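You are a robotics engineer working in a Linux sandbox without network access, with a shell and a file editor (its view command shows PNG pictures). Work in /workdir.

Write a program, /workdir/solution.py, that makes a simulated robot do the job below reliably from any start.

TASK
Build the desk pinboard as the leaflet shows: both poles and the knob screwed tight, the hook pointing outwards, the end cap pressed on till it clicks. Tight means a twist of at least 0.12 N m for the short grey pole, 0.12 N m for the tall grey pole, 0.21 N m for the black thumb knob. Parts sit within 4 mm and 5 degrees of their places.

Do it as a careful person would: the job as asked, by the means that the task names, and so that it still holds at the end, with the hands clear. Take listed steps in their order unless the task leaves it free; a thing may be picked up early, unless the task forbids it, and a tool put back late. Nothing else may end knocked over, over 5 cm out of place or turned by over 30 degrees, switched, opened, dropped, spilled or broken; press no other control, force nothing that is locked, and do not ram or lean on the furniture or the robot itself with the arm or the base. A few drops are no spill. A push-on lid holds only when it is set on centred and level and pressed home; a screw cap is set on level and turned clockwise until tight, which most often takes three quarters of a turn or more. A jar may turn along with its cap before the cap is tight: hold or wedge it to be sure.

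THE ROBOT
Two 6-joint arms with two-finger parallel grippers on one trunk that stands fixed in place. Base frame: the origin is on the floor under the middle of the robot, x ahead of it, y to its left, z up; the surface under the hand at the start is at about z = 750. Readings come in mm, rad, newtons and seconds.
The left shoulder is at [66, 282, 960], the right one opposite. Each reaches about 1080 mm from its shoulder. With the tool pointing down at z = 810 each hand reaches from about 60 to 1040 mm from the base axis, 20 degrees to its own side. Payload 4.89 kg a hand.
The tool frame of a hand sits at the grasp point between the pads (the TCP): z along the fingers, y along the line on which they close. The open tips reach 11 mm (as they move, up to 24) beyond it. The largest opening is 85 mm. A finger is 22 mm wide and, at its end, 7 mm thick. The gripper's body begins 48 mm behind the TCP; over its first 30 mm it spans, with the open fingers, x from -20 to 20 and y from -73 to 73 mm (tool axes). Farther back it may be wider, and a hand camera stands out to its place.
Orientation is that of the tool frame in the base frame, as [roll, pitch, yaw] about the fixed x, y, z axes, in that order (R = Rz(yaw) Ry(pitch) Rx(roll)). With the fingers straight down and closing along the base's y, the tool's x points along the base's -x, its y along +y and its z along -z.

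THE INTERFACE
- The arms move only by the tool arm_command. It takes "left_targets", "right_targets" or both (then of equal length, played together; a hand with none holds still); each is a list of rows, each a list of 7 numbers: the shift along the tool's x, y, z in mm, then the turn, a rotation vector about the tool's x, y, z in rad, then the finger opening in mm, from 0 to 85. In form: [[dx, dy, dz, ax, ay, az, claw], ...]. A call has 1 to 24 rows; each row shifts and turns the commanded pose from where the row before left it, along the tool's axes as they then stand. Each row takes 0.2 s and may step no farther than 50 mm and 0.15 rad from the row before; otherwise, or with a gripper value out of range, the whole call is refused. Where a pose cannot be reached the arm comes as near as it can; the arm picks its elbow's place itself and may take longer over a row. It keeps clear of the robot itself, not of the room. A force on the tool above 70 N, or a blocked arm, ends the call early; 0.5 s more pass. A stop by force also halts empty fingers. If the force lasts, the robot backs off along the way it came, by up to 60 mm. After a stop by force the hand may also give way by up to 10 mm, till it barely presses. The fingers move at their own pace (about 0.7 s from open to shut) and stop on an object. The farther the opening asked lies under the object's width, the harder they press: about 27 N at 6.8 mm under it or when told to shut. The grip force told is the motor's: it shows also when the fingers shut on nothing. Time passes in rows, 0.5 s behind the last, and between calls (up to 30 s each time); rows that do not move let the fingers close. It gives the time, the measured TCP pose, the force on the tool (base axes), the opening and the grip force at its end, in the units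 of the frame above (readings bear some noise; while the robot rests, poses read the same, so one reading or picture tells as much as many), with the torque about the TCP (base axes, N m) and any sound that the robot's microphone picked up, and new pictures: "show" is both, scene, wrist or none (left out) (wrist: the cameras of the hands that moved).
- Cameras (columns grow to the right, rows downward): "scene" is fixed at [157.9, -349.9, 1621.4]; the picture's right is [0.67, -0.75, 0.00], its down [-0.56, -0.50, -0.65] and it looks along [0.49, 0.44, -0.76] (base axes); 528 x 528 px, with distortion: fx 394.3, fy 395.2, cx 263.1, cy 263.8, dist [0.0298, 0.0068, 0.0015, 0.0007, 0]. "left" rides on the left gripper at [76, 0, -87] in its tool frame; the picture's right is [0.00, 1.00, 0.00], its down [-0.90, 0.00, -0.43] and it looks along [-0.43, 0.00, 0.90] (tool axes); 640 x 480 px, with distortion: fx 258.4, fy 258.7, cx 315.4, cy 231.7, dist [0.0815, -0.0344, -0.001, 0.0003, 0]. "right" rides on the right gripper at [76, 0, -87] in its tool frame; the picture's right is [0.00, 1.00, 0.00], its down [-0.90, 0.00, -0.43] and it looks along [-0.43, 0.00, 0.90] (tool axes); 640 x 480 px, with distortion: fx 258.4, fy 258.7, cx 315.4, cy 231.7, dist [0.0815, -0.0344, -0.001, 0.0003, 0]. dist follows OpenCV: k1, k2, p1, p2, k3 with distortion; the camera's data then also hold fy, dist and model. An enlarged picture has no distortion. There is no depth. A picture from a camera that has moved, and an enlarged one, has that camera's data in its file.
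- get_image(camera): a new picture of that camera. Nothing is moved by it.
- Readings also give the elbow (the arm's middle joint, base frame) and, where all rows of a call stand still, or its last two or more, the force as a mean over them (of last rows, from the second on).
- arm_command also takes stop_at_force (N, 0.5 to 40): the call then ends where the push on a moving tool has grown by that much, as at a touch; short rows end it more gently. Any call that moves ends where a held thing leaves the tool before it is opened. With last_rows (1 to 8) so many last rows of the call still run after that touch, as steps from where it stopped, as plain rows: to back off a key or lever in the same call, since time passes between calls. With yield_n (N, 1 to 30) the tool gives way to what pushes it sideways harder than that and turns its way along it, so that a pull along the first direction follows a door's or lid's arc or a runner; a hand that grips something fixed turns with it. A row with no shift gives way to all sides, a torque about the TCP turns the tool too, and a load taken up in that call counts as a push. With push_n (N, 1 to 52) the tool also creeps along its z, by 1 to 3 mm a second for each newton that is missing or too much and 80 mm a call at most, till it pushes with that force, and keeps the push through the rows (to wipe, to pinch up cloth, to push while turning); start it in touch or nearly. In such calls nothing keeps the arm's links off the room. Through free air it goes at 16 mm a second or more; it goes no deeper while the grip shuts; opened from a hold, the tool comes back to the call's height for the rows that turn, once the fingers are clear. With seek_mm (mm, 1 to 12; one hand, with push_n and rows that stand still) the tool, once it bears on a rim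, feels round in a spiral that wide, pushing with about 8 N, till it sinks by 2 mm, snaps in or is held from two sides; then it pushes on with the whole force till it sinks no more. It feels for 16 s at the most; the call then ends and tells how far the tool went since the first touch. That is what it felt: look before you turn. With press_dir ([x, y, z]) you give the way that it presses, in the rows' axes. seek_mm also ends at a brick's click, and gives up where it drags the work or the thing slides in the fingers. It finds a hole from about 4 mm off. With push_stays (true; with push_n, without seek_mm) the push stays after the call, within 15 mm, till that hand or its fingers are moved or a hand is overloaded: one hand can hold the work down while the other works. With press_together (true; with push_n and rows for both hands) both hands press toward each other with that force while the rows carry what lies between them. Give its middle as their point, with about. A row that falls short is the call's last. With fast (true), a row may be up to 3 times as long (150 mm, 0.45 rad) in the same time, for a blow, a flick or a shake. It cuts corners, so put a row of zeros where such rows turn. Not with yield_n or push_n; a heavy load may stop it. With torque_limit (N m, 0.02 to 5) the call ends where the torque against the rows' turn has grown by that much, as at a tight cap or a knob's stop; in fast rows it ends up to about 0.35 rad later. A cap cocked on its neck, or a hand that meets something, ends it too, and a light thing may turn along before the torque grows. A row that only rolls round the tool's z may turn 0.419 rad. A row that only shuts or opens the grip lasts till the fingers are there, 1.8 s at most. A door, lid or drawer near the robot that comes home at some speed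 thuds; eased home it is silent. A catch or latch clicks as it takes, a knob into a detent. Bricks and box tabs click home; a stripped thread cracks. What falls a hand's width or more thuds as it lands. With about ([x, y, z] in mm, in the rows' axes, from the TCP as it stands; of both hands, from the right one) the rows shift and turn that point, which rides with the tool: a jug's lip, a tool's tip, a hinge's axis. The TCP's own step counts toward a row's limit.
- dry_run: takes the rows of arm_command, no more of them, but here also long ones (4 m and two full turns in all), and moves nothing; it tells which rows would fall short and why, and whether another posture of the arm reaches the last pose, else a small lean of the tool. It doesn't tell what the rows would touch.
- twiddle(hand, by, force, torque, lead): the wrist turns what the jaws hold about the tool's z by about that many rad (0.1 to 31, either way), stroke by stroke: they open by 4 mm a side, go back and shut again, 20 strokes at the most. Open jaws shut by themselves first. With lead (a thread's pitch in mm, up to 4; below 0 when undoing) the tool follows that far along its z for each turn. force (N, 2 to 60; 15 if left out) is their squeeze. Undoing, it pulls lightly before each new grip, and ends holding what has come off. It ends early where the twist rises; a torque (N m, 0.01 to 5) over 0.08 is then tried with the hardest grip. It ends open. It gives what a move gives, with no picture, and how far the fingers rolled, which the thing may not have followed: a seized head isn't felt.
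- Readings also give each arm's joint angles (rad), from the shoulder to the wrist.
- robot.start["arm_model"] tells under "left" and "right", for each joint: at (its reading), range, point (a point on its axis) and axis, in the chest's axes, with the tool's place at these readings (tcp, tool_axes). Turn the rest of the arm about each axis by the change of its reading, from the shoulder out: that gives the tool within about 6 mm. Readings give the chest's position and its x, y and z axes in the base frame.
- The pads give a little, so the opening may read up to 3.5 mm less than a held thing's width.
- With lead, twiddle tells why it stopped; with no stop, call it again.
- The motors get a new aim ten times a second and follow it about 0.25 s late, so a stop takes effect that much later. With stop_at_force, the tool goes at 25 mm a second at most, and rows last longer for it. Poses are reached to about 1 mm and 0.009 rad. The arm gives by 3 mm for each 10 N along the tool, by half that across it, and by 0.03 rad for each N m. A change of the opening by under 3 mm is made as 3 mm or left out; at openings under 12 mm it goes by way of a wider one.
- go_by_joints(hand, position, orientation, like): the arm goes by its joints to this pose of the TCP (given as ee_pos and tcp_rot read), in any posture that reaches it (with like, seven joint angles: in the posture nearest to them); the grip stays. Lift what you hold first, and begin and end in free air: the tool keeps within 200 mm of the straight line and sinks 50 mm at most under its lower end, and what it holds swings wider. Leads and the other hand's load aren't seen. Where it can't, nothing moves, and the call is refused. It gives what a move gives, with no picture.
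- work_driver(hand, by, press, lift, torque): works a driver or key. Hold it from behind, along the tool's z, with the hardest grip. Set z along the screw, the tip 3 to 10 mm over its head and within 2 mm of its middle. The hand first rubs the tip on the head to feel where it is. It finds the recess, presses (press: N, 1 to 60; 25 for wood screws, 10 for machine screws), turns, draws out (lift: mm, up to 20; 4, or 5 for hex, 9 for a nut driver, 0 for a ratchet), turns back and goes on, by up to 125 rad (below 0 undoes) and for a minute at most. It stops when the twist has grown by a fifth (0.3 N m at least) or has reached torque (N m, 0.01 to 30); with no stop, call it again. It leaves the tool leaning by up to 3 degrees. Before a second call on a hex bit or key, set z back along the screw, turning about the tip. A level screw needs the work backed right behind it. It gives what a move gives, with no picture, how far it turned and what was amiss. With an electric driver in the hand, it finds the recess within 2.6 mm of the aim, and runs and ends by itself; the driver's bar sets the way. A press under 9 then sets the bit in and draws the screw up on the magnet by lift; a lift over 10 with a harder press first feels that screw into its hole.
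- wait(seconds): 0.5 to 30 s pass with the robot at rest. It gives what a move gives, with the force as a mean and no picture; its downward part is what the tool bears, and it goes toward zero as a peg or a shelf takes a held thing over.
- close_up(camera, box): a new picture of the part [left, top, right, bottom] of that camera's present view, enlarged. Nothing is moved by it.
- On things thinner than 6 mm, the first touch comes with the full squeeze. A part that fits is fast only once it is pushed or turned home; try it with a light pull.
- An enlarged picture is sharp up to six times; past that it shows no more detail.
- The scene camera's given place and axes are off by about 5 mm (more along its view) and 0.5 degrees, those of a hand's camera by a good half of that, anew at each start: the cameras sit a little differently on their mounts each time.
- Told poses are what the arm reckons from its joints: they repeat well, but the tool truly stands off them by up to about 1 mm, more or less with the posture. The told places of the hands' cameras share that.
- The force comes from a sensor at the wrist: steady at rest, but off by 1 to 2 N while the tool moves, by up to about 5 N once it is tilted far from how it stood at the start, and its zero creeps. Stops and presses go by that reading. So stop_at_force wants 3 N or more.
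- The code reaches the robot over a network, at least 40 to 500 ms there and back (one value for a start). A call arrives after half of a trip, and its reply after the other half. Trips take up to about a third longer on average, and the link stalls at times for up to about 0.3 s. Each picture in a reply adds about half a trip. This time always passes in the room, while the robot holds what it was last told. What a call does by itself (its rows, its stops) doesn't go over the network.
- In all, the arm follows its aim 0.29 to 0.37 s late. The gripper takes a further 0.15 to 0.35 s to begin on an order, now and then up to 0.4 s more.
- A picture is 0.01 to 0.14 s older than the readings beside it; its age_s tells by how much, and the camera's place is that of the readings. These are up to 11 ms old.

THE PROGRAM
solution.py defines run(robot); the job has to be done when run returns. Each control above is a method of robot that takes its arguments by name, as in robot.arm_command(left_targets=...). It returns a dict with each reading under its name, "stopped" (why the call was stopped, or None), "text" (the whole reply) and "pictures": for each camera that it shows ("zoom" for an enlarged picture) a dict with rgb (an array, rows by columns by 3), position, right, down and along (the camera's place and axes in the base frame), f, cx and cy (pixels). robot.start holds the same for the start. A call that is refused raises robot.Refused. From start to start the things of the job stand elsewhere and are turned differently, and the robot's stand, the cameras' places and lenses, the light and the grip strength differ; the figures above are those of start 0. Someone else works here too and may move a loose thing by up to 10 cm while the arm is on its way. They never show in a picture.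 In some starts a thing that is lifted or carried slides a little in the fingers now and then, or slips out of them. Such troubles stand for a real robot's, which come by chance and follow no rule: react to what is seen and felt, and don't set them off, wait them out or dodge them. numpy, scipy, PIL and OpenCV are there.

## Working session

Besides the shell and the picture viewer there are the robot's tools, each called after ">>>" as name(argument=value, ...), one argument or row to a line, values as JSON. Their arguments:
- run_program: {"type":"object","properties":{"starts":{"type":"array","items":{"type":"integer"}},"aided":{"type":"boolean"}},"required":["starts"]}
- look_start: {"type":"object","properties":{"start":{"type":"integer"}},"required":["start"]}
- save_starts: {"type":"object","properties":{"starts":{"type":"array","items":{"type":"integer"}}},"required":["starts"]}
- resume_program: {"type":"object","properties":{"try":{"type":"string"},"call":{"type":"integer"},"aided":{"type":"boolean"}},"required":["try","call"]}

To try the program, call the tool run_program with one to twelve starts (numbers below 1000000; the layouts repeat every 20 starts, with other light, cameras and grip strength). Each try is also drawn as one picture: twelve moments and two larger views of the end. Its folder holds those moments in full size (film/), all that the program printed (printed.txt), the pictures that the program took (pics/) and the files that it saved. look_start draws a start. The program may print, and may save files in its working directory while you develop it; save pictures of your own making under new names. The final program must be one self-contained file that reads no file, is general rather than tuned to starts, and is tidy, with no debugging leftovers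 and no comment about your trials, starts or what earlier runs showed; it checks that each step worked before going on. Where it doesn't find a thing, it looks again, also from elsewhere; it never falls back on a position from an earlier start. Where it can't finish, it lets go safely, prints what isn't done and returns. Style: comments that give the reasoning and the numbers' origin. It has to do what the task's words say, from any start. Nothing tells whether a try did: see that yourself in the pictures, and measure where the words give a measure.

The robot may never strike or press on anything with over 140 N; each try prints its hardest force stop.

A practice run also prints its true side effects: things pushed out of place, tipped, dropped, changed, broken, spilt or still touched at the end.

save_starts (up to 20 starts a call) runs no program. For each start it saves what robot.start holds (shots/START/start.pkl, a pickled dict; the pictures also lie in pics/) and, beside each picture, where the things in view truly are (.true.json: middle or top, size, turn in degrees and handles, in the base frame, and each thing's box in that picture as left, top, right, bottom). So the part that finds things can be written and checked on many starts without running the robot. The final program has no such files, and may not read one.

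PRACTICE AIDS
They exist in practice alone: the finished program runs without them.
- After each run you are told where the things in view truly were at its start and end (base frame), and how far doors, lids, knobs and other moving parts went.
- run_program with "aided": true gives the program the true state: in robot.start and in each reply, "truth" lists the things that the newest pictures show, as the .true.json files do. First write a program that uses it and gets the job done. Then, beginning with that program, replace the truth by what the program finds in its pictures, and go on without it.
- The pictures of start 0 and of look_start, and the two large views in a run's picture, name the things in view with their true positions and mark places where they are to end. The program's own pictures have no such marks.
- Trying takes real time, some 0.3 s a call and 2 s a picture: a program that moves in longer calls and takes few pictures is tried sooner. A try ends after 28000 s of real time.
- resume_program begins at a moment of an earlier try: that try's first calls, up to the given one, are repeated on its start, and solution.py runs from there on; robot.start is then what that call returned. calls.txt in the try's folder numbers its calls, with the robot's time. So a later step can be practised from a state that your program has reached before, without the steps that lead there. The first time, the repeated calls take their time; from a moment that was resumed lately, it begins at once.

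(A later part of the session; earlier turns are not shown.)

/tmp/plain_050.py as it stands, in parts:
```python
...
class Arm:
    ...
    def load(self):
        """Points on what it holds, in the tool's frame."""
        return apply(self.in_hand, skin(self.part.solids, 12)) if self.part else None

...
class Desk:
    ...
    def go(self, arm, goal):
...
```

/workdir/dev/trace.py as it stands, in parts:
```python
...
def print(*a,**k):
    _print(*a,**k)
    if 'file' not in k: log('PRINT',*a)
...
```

>>> run_program(
  starts=[221,223,228,232,237,239],
)

```text
start 221: the program ran to its end; ended at 1969 s after 755 calls; force stops 0; side effects: none; picture: runs/051_start221/film.png
truly, at the start (base frame, mm): pinboard base middle [550.0, 163.0, 765.0], turned -92.0 degrees; pen ledge middle [433.0, 171.0, 760.0], turned -89.0 degrees; pink felt panel middle [557.0, 499.0, 816.0], turned -95.0 degrees; headset hook middle [453.0, 614.0, 761.0], turned 72.0 degrees; purple spacer middle [644.0, 120.0, 772.0], turned 165.0 degrees; small maple shelf middle [407.0, 452.0, 761.0], turned -50.0 degrees; teal pen cup middle [722.0, 462.0, 781.0], turned -172.0 degrees; short grey pole middle [517.0, -201.0, 828.0], turned -70.0 degrees; tall grey pole middle [539.0, -261.0, 857.0], turned -70.0 degrees; cream end cap middle [562.0, -44.0, 760.0], turned 51.0 degrees; black thumb knob middle [547.0, -110.0, 760.0], turned 5.0 degrees; pole block middle [528.0, -231.0, 768.0], turned -70.0 degrees; pinboard leaflet middle [759.0, 40.0, 895.0], turned -90.0 degrees; panel rest middle [557.0, 499.0, 764.0], turned -95.0 degrees; yellow card pack middle [600.0, -385.0, 760.0], turned -6.0 degrees; board wiper middle [460.0, -385.0, 760.0], turned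 4.0 degrees
truly, at the end (base frame, mm): pinboard base middle [550.0, 163.0, 765.0], turned -92.0 degrees; pen ledge middle [547.0, 162.0, 774.0], turned -92.0 degrees; pink felt panel middle [573.0, 163.0, 828.0], turned 88.0 degrees; headset hook middle [577.0, 321.0, 898.0], turned -91.0 degrees; purple spacer middle [569.0, 27.0, 910.0], turned -91.0 degrees; small maple shelf middle [570.0, 28.0, 944.0], turned -98.0 degrees; teal pen cup middle [535.0, 251.0, 799.0], turned 170.0 degrees; short grey pole middle [577.0, 298.0, 840.0], turned -32.0 degrees; tall grey pole middle [569.0, 28.0, 869.0], turned -50.0 degrees; cream end cap middle [577.0, 298.0, 914.0], turned 97.0 degrees; black thumb knob middle [569.0, 28.0, 966.0], turned 4.0 degrees; board wiper middle [460.0, -385.0, 760.0], turned 4.0 degrees
truly, parts that move: brown kit box lid flap turns from 90 (shut) to 0 (open) degrees: 0 at the start, 0 to 0 on the way, 0 at the end; brown kit box lid turns from 90 (shut) to 0 (open) degrees: 0 at the start, 0 to 0 on the way, 0 at the end
Setback: the spacer has slipped out of its grip
Setback: the knob is no longer where it was
The pinboard is built.

start 223: the program ran to its end; ended at 1569 s after 591 calls; force stops 0; side effects: none; picture: runs/051_start223/film.png
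truly, at the start (base frame, mm): pinboard base middle [689.0, -26.0, 765.0], turned -80.0 degrees; pen ledge middle [530.0, -54.0, 760.0], turned -84.0 degrees; pink felt panel middle [748.0, 347.0, 816.0], turned -100.0 degrees; headset hook middle [549.0, 497.0, 761.0], turned -86.0 degrees; purple spacer middle [548.0, -284.0, 772.0], turned -7.0 degrees; small maple shelf middle [573.0, 361.0, 761.0], turned 63.0 degrees; teal pen cup middle [872.0, 237.0, 781.0], turned 176.0 degrees; short grey pole middle [685.0, -263.0, 828.0], turned -90.0 degrees; tall grey pole middle [685.0, -327.0, 857.0], turned -90.0 degrees; cream end cap middle [577.0, -332.0, 760.0], turned -85.0 degrees; black thumb knob middle [756.0, -368.0, 760.0], turned 64.0 degrees; pole block middle [685.0, -295.0, 768.0], turned -90.0 degrees; yellow card pack middle [700.0, -485.0, 760.0], turned -6.0 degrees; board wiper middle [560.0, -485.0, 760.0], turned 4.0 degrees; pinboard leaflet middle [859.0, -60.0, 895.0], turned -90.0 degrees; panel rest middle [748.0, 347.0, 764.0], turned -100.0 degrees
truly, at the end (base frame, mm): pinboard base middle [689.0, -27.0, 765.0], turned -80.0 degrees; pen ledge middle [686.0, -27.0, 774.0], turned -80.0 degrees; pink felt panel middle [711.0, -22.0, 828.0], turned 100.0 degrees; headset hook middle [685.0, 133.0, 898.0], turned -79.0 degrees; purple spacer middle [735.0, -155.0, 910.0], turned 11.0 degrees; small maple shelf middle [736.0, -155.0, 944.0], turned 33.0 degrees; teal pen cup middle [657.0, 57.0, 799.0], turned -172.0 degrees; short grey pole middle [689.0, 110.0, 840.0], turned -112.0 degrees; tall grey pole middle [735.0, -155.0, 869.0], turned -88.0 degrees; cream end cap middle [689.0, 110.0, 914.0], turned -55.0 degrees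; black thumb knob middle [735.0, -156.0, 966.0], turned 66.0 degrees
truly, parts that move: brown kit box lid flap turns from 90 (shut) to 0 (open) degrees: 0 at the start, 0 to 0 on the way, 0 at the end; brown kit box left lid wing turns from 90 (shut) to 0 (open) degrees: 0 at the start, 0 to 0 on the way, 0 at the end; brown kit box right lid wing turns from 90 (shut) to 0 (open) degrees: 0 at the start, 0 to 0 on the way, 0 at the end
The pinboard is built.

start 228: the program ran to its end; ended at 1587 s after 601 calls; force stops 0; side effects: none; picture: runs/051_start228/film.png
truly, at the start (base frame, mm): pinboard base middle [645.0, 57.0, 765.0], turned 102.0 degrees; pen ledge middle [482.0, 99.0, 760.0], turned -88.0 degrees; pink felt panel middle [707.0, 412.0, 816.0], turned -80.0 degrees; headset hook middle [499.0, 496.0, 761.0], turned -21.0 degrees; purple spacer middle [480.0, -167.0, 772.0], turned 9.0 degrees; small maple shelf middle [513.0, 389.0, 761.0], turned 92.0 degrees; teal pen cup middle [588.0, 563.0, 781.0], turned 67.0 degrees; short grey pole middle [550.0, -203.0, 828.0], turned -90.0 degrees; tall grey pole middle [550.0, -267.0, 857.0], turned -90.0 degrees; cream end cap middle [490.0, -105.0, 760.0], turned 178.0 degrees; black thumb knob middle [596.0, -345.0, 760.0], turned 98.0 degrees; pole block middle [550.0, -235.0, 768.0], turned -90.0 degrees; yellow card pack middle [650.0, -435.0, 760.0], turned -6.0 degrees; pinboard leaflet middle [809.0, -10.0, 895.0], turned -90.0 degrees; panel rest middle [707.0, 412.0, 764.0], turned -80.0 degrees; board wiper middle [510.0, -435.0, 760.0], turned 4.0 degrees
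truly, at the end (base frame, mm): pinboard base middle [645.0, 57.0, 765.0], turned 102.0 degrees; pen ledge middle [648.0, 58.0, 774.0], turned 103.0 degrees; pink felt panel middle [623.0, 51.0, 828.0], turned 102.0 degrees; headset hook middle [657.0, -103.0, 898.0], turned 102.0 degrees; purple spacer middle [593.0, 183.0, 910.0], turned 34.0 degrees; small maple shelf middle [594.0, 184.0, 944.0], turned 65.0 degrees; teal pen cup middle [682.0, -25.0, 799.0], turned 155.0 degrees; short grey pole middle [652.0, -80.0, 840.0], turned -123.0 degrees; tall grey pole middle [593.0, 184.0, 869.0], turned -50.0 degrees; cream end cap middle [652.0, -80.0, 914.0], turned 174.0 degrees; black thumb knob middle [593.0, 184.0, 966.0], turned 137.0 degrees
truly, parts that move: brown kit box lid flap turns from 90 (shut) to 0 (open) degrees: 0 at the start, 0 to 0 on the way, 0 at the end; brown kit box lid turns from 90 (shut) to 0 (open) degrees: 0 at the start, 0 to 0 on the way, 0 at the end
The pinboard is built.

start 232: the program ran to its end; ended at 2124 s after 806 calls; force stops 2, the hardest at 148 N; side effects: none; picture: runs/051_start232/film.png
truly, at the start (base frame, mm): pinboard base middle [716.0, 30.0, 765.0], turned -93.0 degrees; pen ledge middle [586.0, 33.0, 760.0], turned -90.0 degrees; pink felt panel middle [806.0, 375.0, 816.0], turned -90.0 degrees; headset hook middle [887.0, 147.0, 761.0], turned 124.0 degrees; purple spacer middle [809.0, 14.0, 772.0], turned 76.0 degrees; small maple shelf middle [604.0, 295.0, 761.0], turned -112.0 degrees; teal pen cup middle [722.0, 292.0, 781.0], turned 81.0 degrees; short grey pole middle [689.0, -296.0, 828.0], turned -92.0 degrees; tall grey pole middle [687.0, -360.0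, 857.0], turned -92.0 degrees; cream end cap middle [542.0, -158.0, 760.0], turned -4.0 degrees; black thumb knob middle [559.0, -316.0, 760.0], turned 68.0 degrees; pole block middle [688.0, -328.0, 768.0], turned -92.0 degrees; pinboard leaflet middle [908.0, -135.0, 895.0], turned -90.0 degrees; panel rest middle [806.0, 375.0, 764.0], turned -90.0 degrees; board wiper middle [610.0, -485.0, 760.0], turned 4.0 degrees; yellow card pack middle [750.0, -485.0, 760.0], turned -6.0 degrees
truly, at the end (base frame, mm): pinboard base middle [716.0, 30.0, 765.0], turned -93.0 degrees; pen ledge middle [713.0, 30.0, 774.0], turned -93.0 degrees; pink felt panel middle [739.0, 28.0, 828.0], turned 87.0 degrees; headset hook middle [746.0, 187.0, 898.0], turned -93.0 degrees; purple spacer middle [733.0, -106.0, 910.0], turned 103.0 degrees; small maple shelf middle [604.0, 295.0, 761.0], turned -112.0 degrees; teal pen cup middle [722.0, 292.0, 781.0], turned 81.0 degrees; short grey pole middle [745.0, 163.0, 840.0], turned -19.0 degrees; tall grey pole middle [733.0, -106.0, 869.0], turned -87.0 degrees; cream end cap middle [694.0, 122.0, 781.0], turned 84.0 degrees; black thumb knob middle [559.0, -316.0, 760.0], turned 68.0 degrees
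truly, parts that move: brown kit box lid flap turns from 90 (shut) to 0 (open) degrees: 0 at the start, 0 to 0 on the way, 0 at the end; brown kit box left lid wing turns from 90 (shut) to 0 (open) degrees: 0 at the start, 0 to 0 on the way, 0 at the end; brown kit box lid turns from 90 (shut) to 0 (open) degrees: 0 at the start, 0 to 0 on the way, 0 at the end; brown kit box right lid wing turns from 90 (shut) to 0 (open) degrees: 0 at the start, 0 to 0 on the way, 0 at the end
Setback: the end cap has slipped out of its grip
Setback: the left arm did not get there: it fell short
Setback: the end cap is no longer where it was
Setback: the left arm did not get there: stopped in row 12 (left hand): the force on the tool passed its limit at 121 N (the readings are from after the stop); the commanded pose is now the measured one
Setback: the left arm did not get there: stopped in row 12 (left hand): the force on the tool passed its limit at 148 N (the readings are from after the stop); the commanded pose is now the measured one
Setback: the end cap is no longer where it was
Giving up, as the end cap is no longer where it was. Not done: end cap, shelf, knob, cup.

start 237: the program ran to its end; ended at 1852 s after 670 calls; force stops 0; side effects: none; picture: runs/051_start237/film.png
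truly, at the start (base frame, mm): pinboard base middle [684.0, 8.0, 765.0], turned -91.0 degrees; pen ledge middle [546.0, 84.0, 760.0], turned 92.0 degrees; pink felt panel middle [761.0, 357.0, 816.0], turned -93.0 degrees; headset hook middle [848.0, 177.0, 761.0], turned -155.0 degrees; purple spacer middle [536.0, -200.0, 772.0], turned 167.0 degrees; small maple shelf middle [619.0, 322.0, 761.0], turned 10.0 degrees; teal pen cup middle [551.0, 432.0, 781.0], turned -15.0 degrees; short grey pole middle [704.0, -281.0, 828.0], turned -74.0 degrees; tall grey pole middle [722.0, -342.0, 857.0], turned -74.0 degrees; cream end cap middle [576.0, -112.0, 760.0], turned 107.0 degrees; black thumb knob middle [513.0, -317.0, 760.0], turned -147.0 degrees; pinboard leaflet middle [855.0, -88.0, 895.0], turned -92.0 degrees; pole block middle [713.0, -311.0, 768.0], turned -74.0 degrees; panel rest middle [761.0, 357.0, 764.0], turned -93.0 degrees; yellow card pack middle [700.0, -485.0, 760.0], turned -6.0 degrees; board wiper middle [560.0, -485.0, 760.0], turned 4.0 degrees
truly, at the end (base frame, mm): pinboard base middle [685.0, 8.0, 765.0], turned -91.0 degrees; pen ledge middle [682.0, 8.0, 774.0], turned -91.0 degrees; pink felt panel middle [708.0, 7.0, 828.0], turned 89.0 degrees; headset hook middle [711.0, 166.0, 898.0], turned -91.0 degrees; purple spacer middle [705.0, -127.0, 910.0], turned 178.0 degrees; small maple shelf middle [705.0, -128.0, 944.0], turned -8.0 degrees; teal pen cup middle [669.0, 96.0, 799.0], turned -32.0 degrees; short grey pole middle [710.0, 142.0, 840.0], turned -18.0 degrees; tall grey pole middle [705.0, -128.0, 869.0], turned -69.0 degrees; cream end cap middle [710.0, 142.0, 914.0], turned 128.0 degrees; black thumb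 knob middle [705.0, -128.0, 966.0], turned -142.0 degrees
truly, parts that move: brown kit box lid flap turns from 90 (shut) to 0 (open) degrees: 0 at the start, 0 to 0 on the way, 0 at the end; brown kit box left lid wing turns from 90 (shut) to 0 (open) degrees: 0 at the start, 0 to 0 on the way, 0 at the end
Setback: the shelf has slipped out of its grip
Setback: the shelf has slipped out of its grip
The pinboard is built.

start 239: the program ran to its end; ended at 1685 s after 600 calls; force stops 0; side effects: none; picture: runs/051_start239/film.png
truly, at the start (base frame, mm): pinboard base middle [602.0, 146.0, 765.0], turned -89.0 degrees; pen ledge middle [489.0, 150.0, 760.0], turned -90.0 degrees; pink felt panel middle [647.0, 487.0, 816.0], turned -72.0 degrees; headset hook middle [776.0, 480.0, 761.0], turned 84.0 degrees; purple spacer middle [695.0, 28.0, 772.0], turned 7.0 degrees; small maple shelf middle [510.0, 390.0, 761.0], turned -92.0 degrees; teal pen cup middle [506.0, 617.0, 781.0], turned 165.0 degrees; short grey pole middle [665.0, -117.0, 828.0], turned -73.0 degrees; tall grey pole middle [684.0, -178.0, 857.0], turned -73.0 degrees; cream end cap middle [534.0, -60.0, 760.0], turned 23.0 degrees; black thumb knob middle [537.0, -156.0, 760.0], turned -22.0 degrees; pinboard leaflet middle [809.0, 40.0, 895.0], turned -90.0 degrees; pole block middle [675.0, -148.0, 768.0], turned -73.0 degrees; panel rest middle [647.0, 487.0, 764.0], turned -72.0 degrees
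truly, at the end (base frame, mm): pinboard base middle [602.0, 146.0, 765.0], turned -89.0 degrees; pen ledge middle [600.0, 145.0, 774.0], turned -89.0 degrees; pink felt panel middle [625.0, 146.0, 828.0], turned 91.0 degrees; headset hook middle [621.0, 305.0, 898.0], turned -89.0 degrees; purple spacer middle [628.0, 12.0, 910.0], turned -8.0 degrees; small maple shelf middle [628.0, 12.0, 944.0], turned -141.0 degrees; teal pen cup middle [584.0, 234.0, 799.0], turned 127.0 degrees; short grey pole middle [622.0, 282.0, 840.0], turned -46.0 degrees; tall grey pole middle [628.0, 12.0, 869.0], turned -59.0 degrees; cream end cap middle [622.0, 282.0, 914.0], turned 59.0 degrees; black thumb knob middle [628.0, 12.0, 966.0], turned -34.0 degrees
truly, parts that move: brown kit box lid turns from 90 (shut) to 0 (open) degrees: 0 at the start, 0 to 0 on the way, 0 at the end; brown kit box lid flap turns from 90 (shut) to 0 (open) degrees: 0 at the start, 0 to 0 on the way, 0 at the end
The pinboard is built.
```

```bash
cd /workdir
cat > dev/calls.py <<'EOF'
"""calls of a plain run with the camera places of its pictures: calls.py RUN from to"""
import sys,glob,json
run=sys.argv[1]; a,b=int(sys.argv[2]),int(sys.argv[3])
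L=[l.split() for l in open(f'/workdir/runs/{run}/calls.txt')]
fs=sorted(glob.glob(f'/workdir/runs/{run}/pics/*_zoom.json'),key=lambda f:int(f.split('/')[-1].split('_')[0]))
m={int(c[0]):f for c,f in zip([l for l in L if l[3]=='close_up'],fs)}
t=0
for l in L:
    k=int(l[0])
    if a<=k<=b:
        if k in m:
            d=json.load(open(m[k])); print(f"  {k} pic {m[k].split('/')[-1][:-10]} {d['position']} along {[round(v,2) for v in d['along']]} f{d['f']:.0f}")
        else: print(k,l[1],' '.join(l[3:])[:60],f'(+{float(l[1])-t:.1f})',end=' | ')
    t=float(l[1])
EOF
python - <<'EOF'
L=[l.split() for l in open('/workdir/runs/051_start232/calls.txt')]
for a,b in zip(L,L[1:]):
    if a[3]=='wait' and b[3]=='wait': print('recover at',a[0],a[1])
EOF
ls runs/051_start232/film
```

```text
recover at 413 1116.2
recover at 517 1403.7
00_0s.png
01_43s.png
02_99s.png
03_190s.png
04_278s.png
05_434s.png
06_753s.png
07_1034s.png
08_1276s.png
09_1493s.png
10_1845s.png
11_2124s.png
```

View /workdir/runs/051_start232/film.png

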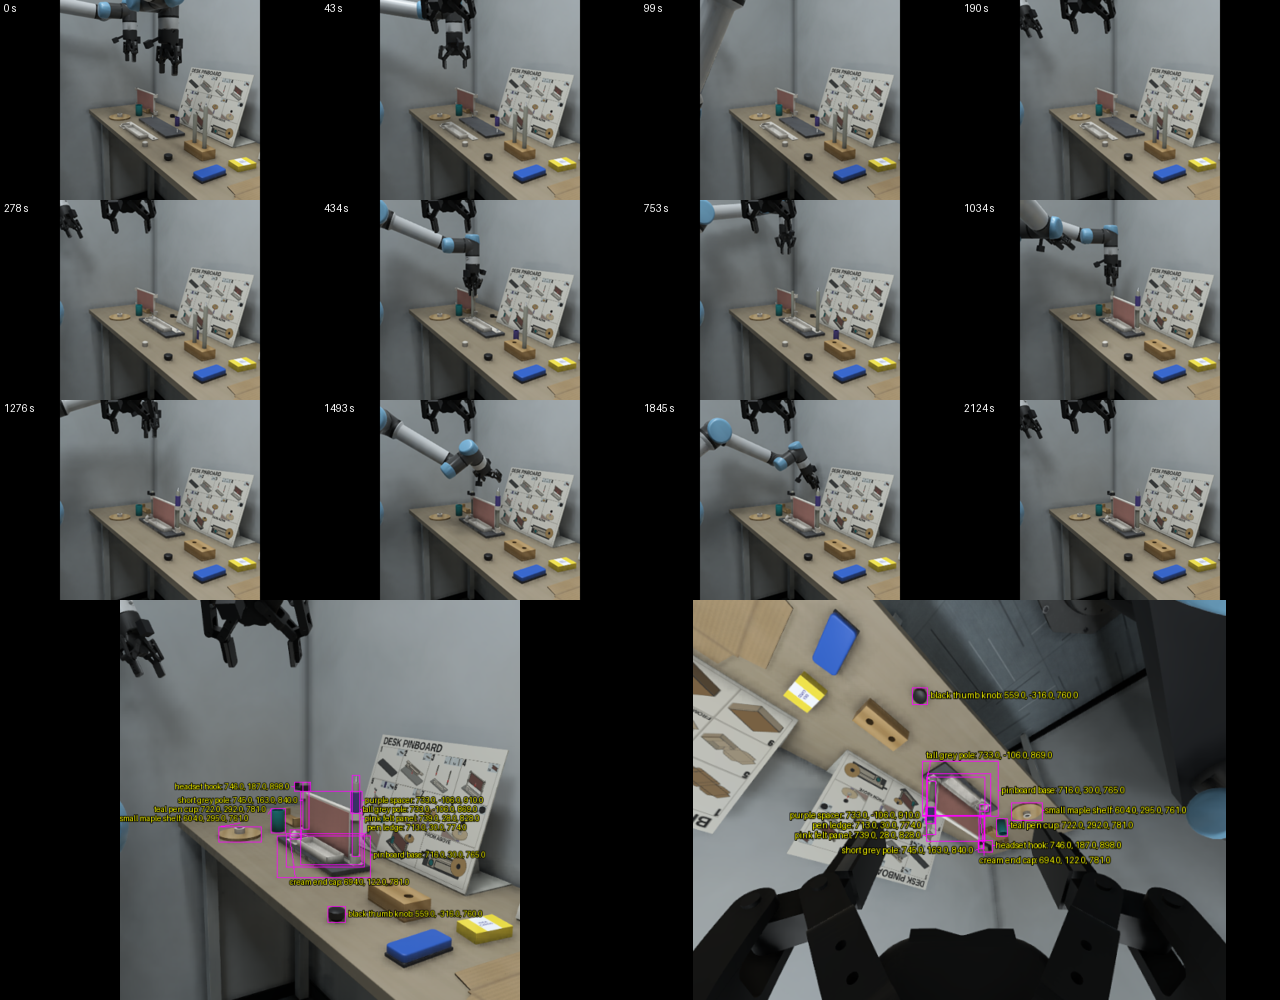

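```bash
cd /workdir && ls runs/051_start232 runs/051_start232/film && cat runs/051_start232/printed.txt && cat dev/calls.py && wc -l runs/051_start232/calls.txt && head -5 runs/051_start232/calls.txt
```

```text
runs/051_start232:
calls.txt
film
film.png
pics
printed.txt
solution.py

runs/051_start232/film:
00_0s.png
01_43s.png
02_99s.png
03_190s.png
04_278s.png
05_434s.png
06_753s.png
07_1034s.png
08_1276s.png
09_1493s.png
10_1845s.png
11_2124s.png
Setback: the end cap has slipped out of its grip
Setback: the left arm did not get there: it fell short
Setback: the end cap is no longer where it was
Setback: the left arm did not get there: stopped in row 12 (left hand): the force on the tool passed its limit at 121 N (the readings are from after the stop); the commanded pose is now the measured one
Setback: the left arm did not get there: stopped in row 12 (left hand): the force on the tool passed its limit at 148 N (the readings are from after the stop); the commanded pose is now the measured one
Setback: the end cap is no longer where it was
Giving up, as the end cap is no longer where it was. Not done: end cap, shelf, knob, cup.
"""calls of a plain run with the camera places of its pictures: calls.py RUN from to"""
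import sys,glob,json
run=sys.argv[1]; a,b=int(sys.argv[2]),int(sys.argv[3])
L=[l.split() for l in open(f'/workdir/runs/{run}/calls.txt')]
fs=sorted(glob.glob(f'/workdir/runs/{run}/pics/*_zoom.json'),key=lambda f:int(f.split('/')[-1].split('_')[0]))
m={int(c[0]):f for c,f in zip([l for l in L if l[3]=='close_up'],fs)}
t=0
for l in L:
    k=int(l[0])
    if a<=k<=b:
        if k in m:
            d=json.load(open(m[k])); print(f"  {k} pic {m[k].split('/')[-1][:-10]} {d['position']} along {[round(v,2) for v in d['along']]} f{d['f']:.0f}")
        else: print(k,l[1],' '.join(l[3:])[:60],f'(+{float(l[1])-t:.1f})',end=' | ')
    t=float(l[1])
806 runs/051_start232/calls.txt
1 1.7 s arm_command
2 3.4 s arm_command
3 5.1 s arm_command
4 6.5 s arm_command
5 6.6 s close_up
```

```bash
cd /workdir && cat src/00_head.py src/40_arm.py src/50_plan.py
```

```text
"""Builds the desk pinboard, with both arms of the robot, on its base where that stands.

The leaflet's order: the ledge on to the base's studs; the short and the tall pole, screwed
tight; the panel over both poles; the spacer on the tall pole and the hook, pointing
outwards, on the short one; the end cap, pressed till it clicks; the shelf; the knob,
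screwed tight; the cup into the ledge's ring.

1. The hands' cameras find the desk and its walls, and are calibrated on the ledge.
2. They fly over the desk. Colours propose where each thing is, and a fit of its edges decides.
3. For each part an arm and a grip are chosen that keep the whole arm clear of the room.
   The part is looked at once more just before it is gripped, since it may have been moved.
4. The holes have under 1 mm of play, which is less than the arms' own error. So the other
   hand's camera measures the held part against its stud or pole, and it is felt down from there.
5. Poles and knob are turned till the twist rises, and the cap is pressed till it is heard.
   Each part is measured on the board before the next one is taken.

A step that fails raises a Setback. The robot then looks how things stand, picks up what
has fallen, and tries the step again.
"""

# ======================================================================================
# An arm, its gripper and its camera
# ======================================================================================

# Lengths from robot.start["arm_model"]: the upper arm, the forearm, the link between the
# last two wrist joints, the TCP's distance from them, and how far the tool runs inward of
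# the plane in which the arm bends.
UPPER_ARM, FOREARM, WRIST_LINK, TOOL, OFFSET = 425.0, 392.0, 100.0, 242.0, 134.0
REACH = UPPER_ARM + FOREARM - 10   # never quite stretched
TRUNK = 200.0                      # the wrist stays this far ahead of the robot's middle
ROLL_LIMIT = 2.98                  # the last joint ends at 3.05


class Setback(Exception):
    """A step did not work; it may be tried again."""


class Arm:
    def __init__(self, robot, hand):
        self.robot, self.hand = robot, hand
        self.side = 1 if hand == "left" else -1
        self.root = np.add(robot.start["chest position"], robot.start["arm_model"][hand]["point"][0])
        self.snapped = False   # whether a snap has been heard
        self.read(robot.start)
        self.aim, self.opening = self.pose, 85.0
        # Where it waits: high, short of the desk, with its camera on the desk's middle.
        self.home = frame((400, 370 * self.side, 1200), turn(z=-0.85 * self.side) @ turn(y=-0.45) @ DOWN)
        self.lens = robot.start["pictures"][hand]
        self.picture_size = np.array(self.lens["rgb"].shape[1::-1])
        self.camera = inverse(self.pose) @ camera_pose(self.lens)   # in the tool's frame, as told
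        self.mount = np.eye(4)                                      # its correction
        self.touching = False
        self.refused = []                                           # poses that it would not go to
        self.part, self.in_hand, self.held = None, None, None       # what it holds, how, how wide

    # ---- geometry ----

    def wrist(self, place, axis):
        """For a tool at this place along this axis: the wrist's middle, the way in which
        the arm reaches out, the way to its left, and the way of the wrist's link."""
        middle = place - TOOL * axis
        x, y = (middle - self.root)[:2]
        bearing = math.atan2(y, x) + self.side * math.asin(min(OFFSET / math.hypot(x, y), 1))
        ahead = np.array([math.cos(bearing), math.sin(bearing), 0])
        left = np.cross(UP, ahead)
        return middle, ahead, left, unit(np.cross(axis, left))

    def roll(self, pose):
        """The last joint's angle."""
        link = self.wrist(pose[:3, 3], pose[:3, 2])[3]
        return math.atan2(link @ pose[:3, 1], -link @ pose[:3, 0])

    def rolled(self, place, axis, roll):
        """The tool's pose at this place, along this axis, with the last joint at this angle."""
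        link = self.wrist(place, axis)[3]
        return frame(place, np.array([-link, np.cross(link, axis), axis]).T @ turn(z=roll))

    def balls(self, pose):
        """Centres and radii of balls that fill the arm's links, and by how many mm the pose is in reach."""
        middle, ahead, left, link = self.wrist(pose[:3, 3], pose[:3, 2])
        inward, bend = -self.side * left, middle - WRIST_LINK * link
        out, up = (bend - self.root) @ ahead, (bend - self.root) @ UP
        span = math.hypot(out, up)
        margin = min(span - 250, REACH - span, bend[0] - TRUNK, middle[0] - TRUNK,
                     100 * (ROLL_LIMIT - abs(self.roll(pose))),
                     100 * (0.9 - abs(pose[:3, 2] @ left)))   # pointing aside, the wrist would be singular
        rise = math.atan2(up, out) + math.acos(min((UPPER_ARM ** 2 + span ** 2 - FOREARM ** 2)
                                                   / (2 * UPPER_ARM * span), 1))
        elbow = self.root + UPPER_ARM * (math.cos(rise) * ahead + math.sin(rise) * UP)
        # The radii are the housings' as pictures show them, and 8 mm to spare.
        links = [(self.root + 138 * inward, elbow + 138 * inward, 66),
                 (elbow + 138 * inward, elbow + 7 * inward, 66),
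                 (elbow + 7 * inward, bend - 127 * inward, 50),
                 (bend - 150 * inward, bend, 48),
                 (bend - 20 * link, middle, 48),
                 (middle - 20 * pose[:3, 2], middle + 60 * pose[:3, 2], 48)]
        pieces = [np.linspace([*a, r], [*b, r], int(np.linalg.norm(b - a) / 25) + 2) for a, b, r in links]
        return np.vstack(pieces)[:, :3], np.vstack(pieces)[:, 3], margin

    def reaches(self, pose):
        return self.balls(pose)[2] > 0

    def bodies(self, pose, spare=0.0, opening=None):
        """The arm with its tool at this pose, as the other arm has to mind it."""
        centres, radii, _ = self.balls(pose)
        return [(pose, gripper(opening or self.width) + [CAMERA_HOUSING]),
                (np.eye(4), [Balls(centres, radii + spare)])]

    def facing(self, point, bearing, dip, distance):
        """The tool's pose from which the camera sees the point 8 degrees off the fingers' way,
        in the middle of the field that they leave free."""
        eye = point - distance * (turn(z=bearing) @ turn(y=dip))[:, 0]
        axes = turn(z=bearing) @ turn(y=dip + 0.14 - math.pi / 2) @ DOWN
        return frame(eye - axes @ self.camera[:3, 3], axes)

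    # ---- moving ----

    def read(self, reply):
        angles = reply[self.hand + "_tcp_rot"]
        self.pose = frame(reply[self.hand + "_ee_pos"], Rotation.from_euler("xyz", angles).as_matrix())
        self.width = reply[self.hand + "_gripper_width"]
        self.force = np.array(reply[self.hand + "_ft_force"])
        self.reply = reply
        self.snapped |= "heard: snap" in reply["text"]

    def rows(self, poses):
        """The command that leads the aim through the poses.

        The robot takes shifts to 0.1 mm; what a row loses by that, the next one makes up for.
        """
        rows = []
        for pose in poses:
            step = inverse(self.aim) @ pose
            step = np.r_[step[:3, 3].round(1), rotvec(step[:3, :3]).round(4)]
            self.aim = self.aim @ twist(step)
            rows.append([*map(float, [*step, self.opening])])
        return {self.hand + "_targets": rows}

    def follow(self, poses, **options):
        """Play one row for each pose; returns why the arm stopped early, or None."""
        way = unit((poses[-1] - self.aim)[:3, 3] + 1e-6 * UP)
        for first in range(0, len(poses), 24):
            self.read(self.robot.arm_command(**self.rows(poses[first:first + 24]), **options))
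            stopped = self.reply["stopped"]
            miss = self.pose[:3, 3] - self.aim[:3, 3]
            if stopped and "on the row's line" in stopped:   # a touch, always on a straight way
                self.aim = frame(self.aim[:3, 3] + (miss @ way) * way, self.pose[:3, :3])
            elif stopped or "push_n" in options:
                self.aim = self.pose
            elif np.linalg.norm(miss) > 8:
                self.aim, stopped = self.pose, "it fell short"
            elif not options and not self.touching:
                self.resync(miss)
            if stopped:
                return stopped
        return None

    def resync(self, miss):
        """Keep self.aim on the robot's own aim, from which the rows count.

        The arm stands up to 0.45 mm (each way) and 0.005 rad off its aim; more is drift.
        """
        self.aim = shifted(self.aim, miss * (1 if np.linalg.norm(miss) > 1 else 0.2))
        if np.linalg.norm(rotvec(self.aim[:3, :3].T @ self.pose[:3, :3])) > 0.011:
            self.aim = frame(self.aim[:3, 3], self.pose[:3, :3])

    def move(self, pose, step=30, **options):
        return self.follow(between(self.aim, pose, step) + [pose], **options)

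    def lift(self, by, step=15):
        return self.move(raised(self.aim, by), step)

    def feel_down(self, by, step=2.5, force=6):
        """Go down till something is touched; short rows keep the touch gentle."""
        return self.move(raised(self.aim, -by), step, stop_at_force=force)

    def height(self, goal):
        """How far the held part is aimed over this goal."""
        return (self.aim @ self.in_hand - goal)[2, 3]

    def weigh(self):
        """The mean force and torque on the tool while it rests."""
        self.read(self.robot.wait(seconds=0.5))
        return np.array([self.force, self.reply[self.hand + "_ft_torque"]])

    def grip(self, opening):
        self.opening = min(opening, 85.0)
        self.follow([self.aim] * 3)

    def load(self):
        """Points on what it holds, in the tool's frame."""
        return apply(self.in_hand, skin(self.part.solids, 12)) if self.part else None

    def check_hold(self):
        if self.part and abs(self.width - self.held) > 2:
            raise Setback(f"the {self.part.name} has slipped out of its grip")

    # ---- looking ----

    def pixels(self, pose, points):
        """Where the camera has the points in its picture, with the tool at this pose."""
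        local = apply(inverse(pose @ self.camera), points)
        slopes = local[:, :2] / np.maximum(local[:, 2:], 20)
        # The lens's first term of distortion is all that matters for framing.
        slopes *= 1 + self.lens["dist"][0] * np.minimum((slopes ** 2).sum(1, keepdims=True), 1)
        return self.lens["f"] * slopes + [self.lens["cx"], self.lens["cy"]]

    def frames(self, pose, points):
        pixels = self.pixels(pose, points)
        return ((pixels > 0) & (pixels < self.picture_size)).all()

    def look(self, points, margin=12):
        """An enlarged picture that frames the points, as far as the camera sees them."""
        size = self.picture_size
        pixels = np.clip(self.pixels(self.pose, points), 0, size)
        low, high = pixels.min(0) - margin, pixels.max(0) + margin
        box = size * np.clip(((high - low) / size).max(), 1 / 6, 1)   # sharp up to six times
        corner = np.clip((low + high - box) / 2, 0, size - box)
        reply = self.robot.close_up(camera=self.hand, box=[*map(round, [*corner, *(corner + box)])])
        return View(reply["pictures"]["zoom"], self.hand, self.mount, [(self.pose, gripper(self.width))])


def between(start, end, step):
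    """Poses on the straight way, at most step mm and 0.14 rad (a row's limit is 0.15) apart."""
    shift, swing = end[:3, 3] - start[:3, 3], rotvec(start[:3, :3].T @ end[:3, :3])
    count = math.ceil(max(np.linalg.norm(shift) / step, np.linalg.norm(swing) / 0.14, 1e-3))
    return [frame(start[:3, 3] + share * shift, start[:3, :3] @ turn(*(share * swing)))
            for share in np.arange(1, count + 1) / count]

# ======================================================================================
# Planning: grips, routes and viewpoints that keep the whole arm clear of the room
# ======================================================================================

HOVER = 55.0   # lifts a pole out of its block, and brings the finger tips over any part


@lru_cache(None)
def hand_balls(opening):
    """Points on the hand, and the room that each wants: 0.5 mm at the tips, more further up."""
    solids = gripper(opening) + [CAMERA_HOUSING]
    points = np.vstack([solid.skin(7 if solid.high[2] > -10 else 13) for solid in solids])
    return points, 0.5 + 0.04 * (tip_reach(opening) - points[:, 2])


def clearance(arm, pose, opening, bodies, within, load=None):
    """The gaps between the bodies and the arm, with a load's points in the tool's frame.

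    A pose out of reach counts as one more gap, below 0. A way may go 5 mm beyond the reach
    that is asked of a goal, so that a goal at its limit can also be left again.
    """
    centres, sizes, margin = arm.balls(pose)
    points, radii = hand_balls(round(opening))
    if load is not None:
        points, radii = np.vstack([points, load]), np.r_[radii, np.zeros(len(load))]
    return np.r_[gaps(np.vstack([apply(pose, points), centres]), np.r_[radii, sizes], bodies, within),
                 within if margin > -5 else margin]


def crowding(arm, poses, opening, bodies, load=None):
    """0 where all the poses leave 12 mm of room, up to 1 for each tight spot, inf at a touch."""
    worst = 0.0
    for pose in poses:
        room = clearance(arm, pose, opening, bodies, 12.0, load)
        if room.min() < 0:
            return math.inf
        worst = max(worst, ((1 - room / 12) ** 2).sum())
    return worst


def cheapest(options, extra_cost):
    """Of (cost, option) pairs, the one with the least cost once the dear extra is added."""
    best = (math.inf, None)
    for cost, option in sorted(options, key=lambda pair: pair[0]):
        if cost >= best[0]:
            break
        cost += extra_cost(option)
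        if cost < best[0]:
            best = (cost, option)
    return best


def strain(arm, pose, most_slant=1.0):
    """A cost for awkward poses: far from upright, rolled far, far away, or like one that failed."""
    slant = math.acos(np.clip(-pose[2, 2], -1, 1))
    if slant > most_slant or not arm.reaches(pose):
        return math.inf
    failures = sum(np.linalg.norm((pose - other)[:3] * [100, 100, 100, 0.5]) < 70 for other in arm.refused)
    return (0.6 * slant + 0.1 * abs(arm.roll(pose)) + np.linalg.norm(pose[:3, 3] - arm.root) / 2000
            + 2 * failures)


def handiest(arm, part, poses, grip, lift, opening, bodies):
    """Of these poses of a part, the one that best suits a hand that comes down on it, and its cost."""
    most_slant = 1.65 if part.solids is PANEL else 1.0   # only a level hand can stand the panel up

    def crowded(pose):
        tool = pose @ grip
        way = [raised(tool, height) for height in np.linspace(0, lift, int(lift / 40) + 2)]
        way += [backed(tool, by) for by in (HOVER / 2, HOVER) if abs(tool[2, 1]) > 0.1]
        return crowding(arm, way, opening, bodies)

    return cheapest([(strain(arm, pose @ grip, most_slant), pose) for pose in poses], crowded)


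def pulled_in(arm, pose):
    """The pose, drawn toward the shoulder till the arm reaches it."""
    for _ in range(30):
        if arm.reaches(pose):
            break
        pose = shifted(pose, 10 * unit((arm.root - pose[:3, 3]) * [1, 1, 0]))
    return pose


def way_through(arm, stops, step):
    """Poses from stop to stop; the last joint turns evenly, so it never runs into its end."""
    poses = [stops[0]]
    for start, end in zip(stops, stops[1:]):
        rolls = arm.roll(start), arm.roll(end)
        count = int(abs(rolls[1] - rolls[0]) / 0.8) + 1
        for share in np.arange(1, count + 1) / count:
            mix = start + share * (end - start)
            poses += between(poses[-1], arm.rolled(mix[:3, 3], unit(mix[:3, 2]),
                                                   np.interp(share, (0, 1), rolls)), step)
    return poses[1:]


def route(arm, start, goal, opening, bodies, load):
    """Stops on a way to the goal: straight if there is 25 mm of room, else up and over."""
    def room_at(pose):
        return clearance(arm, pose, opening, bodies, 25.0, load).min()

    def shortfall(poses):
        """How much room is missing; near its ends a way cannot have more than they have."""
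        worst = 0.0
        for pose in poses:
            wanted = min([25.0] + [room + 0.15 * np.linalg.norm((pose - end)[:3, 3]) - 2
                                   for end, room in ends])
            room = room_at(pose)
            if room < min(wanted, 2):
                return math.inf
            worst = max(worst, wanted - room)
        return 30 * worst

    ends = [(pose, room_at(pose)) for pose in (start, goal)]
    options = [[start, goal]]
    for rise, pull in product(range(0, 321, 40), (0, 120)):
        level = max(start[2, 3], goal[2, 3]) + rise
        first, last = (pulled_in(arm, raised(pose, level - pose[2, 3])) for pose in (start, goal))
        half_way = way_through(arm, [first, last], 40)
        middle = half_way[len(half_way) // 2]
        toward_home = unit(np.array([350, 150 * arm.side, level]) - middle[:3, 3])
        options.append([start, first, shifted(middle, pull * toward_home), last, goal])
    lengths = [np.linalg.norm(np.diff(np.array(stops)[:, :3, 3], axis=0), axis=1).sum()
               for stops in options]
    _, stops = cheapest(zip(lengths, options), lambda stops: shortfall(way_through(arm, stops, 20)))
    return stops


def clear_way(arm, start, goal, opening, bodies, load=None):
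    """The stops on a clear way; None if there is none. Detours lead by way of the arm's home,
    or of a pose high over the desk, where the wrist is well away from the trunk."""
    plan = partial(route, arm, opening=opening, bodies=bodies, load=load)
    stops = plan(start, goal)
    for via in [arm.home] + [frame((600, y * arm.side, 1220), DOWN) for y in (300, 0)]:
        if stops is None and via is not start and via is not goal:
            there = plan(start, via)
            back = there and plan(via, goal)
            stops = back and there + back[1:]
    return stops
```

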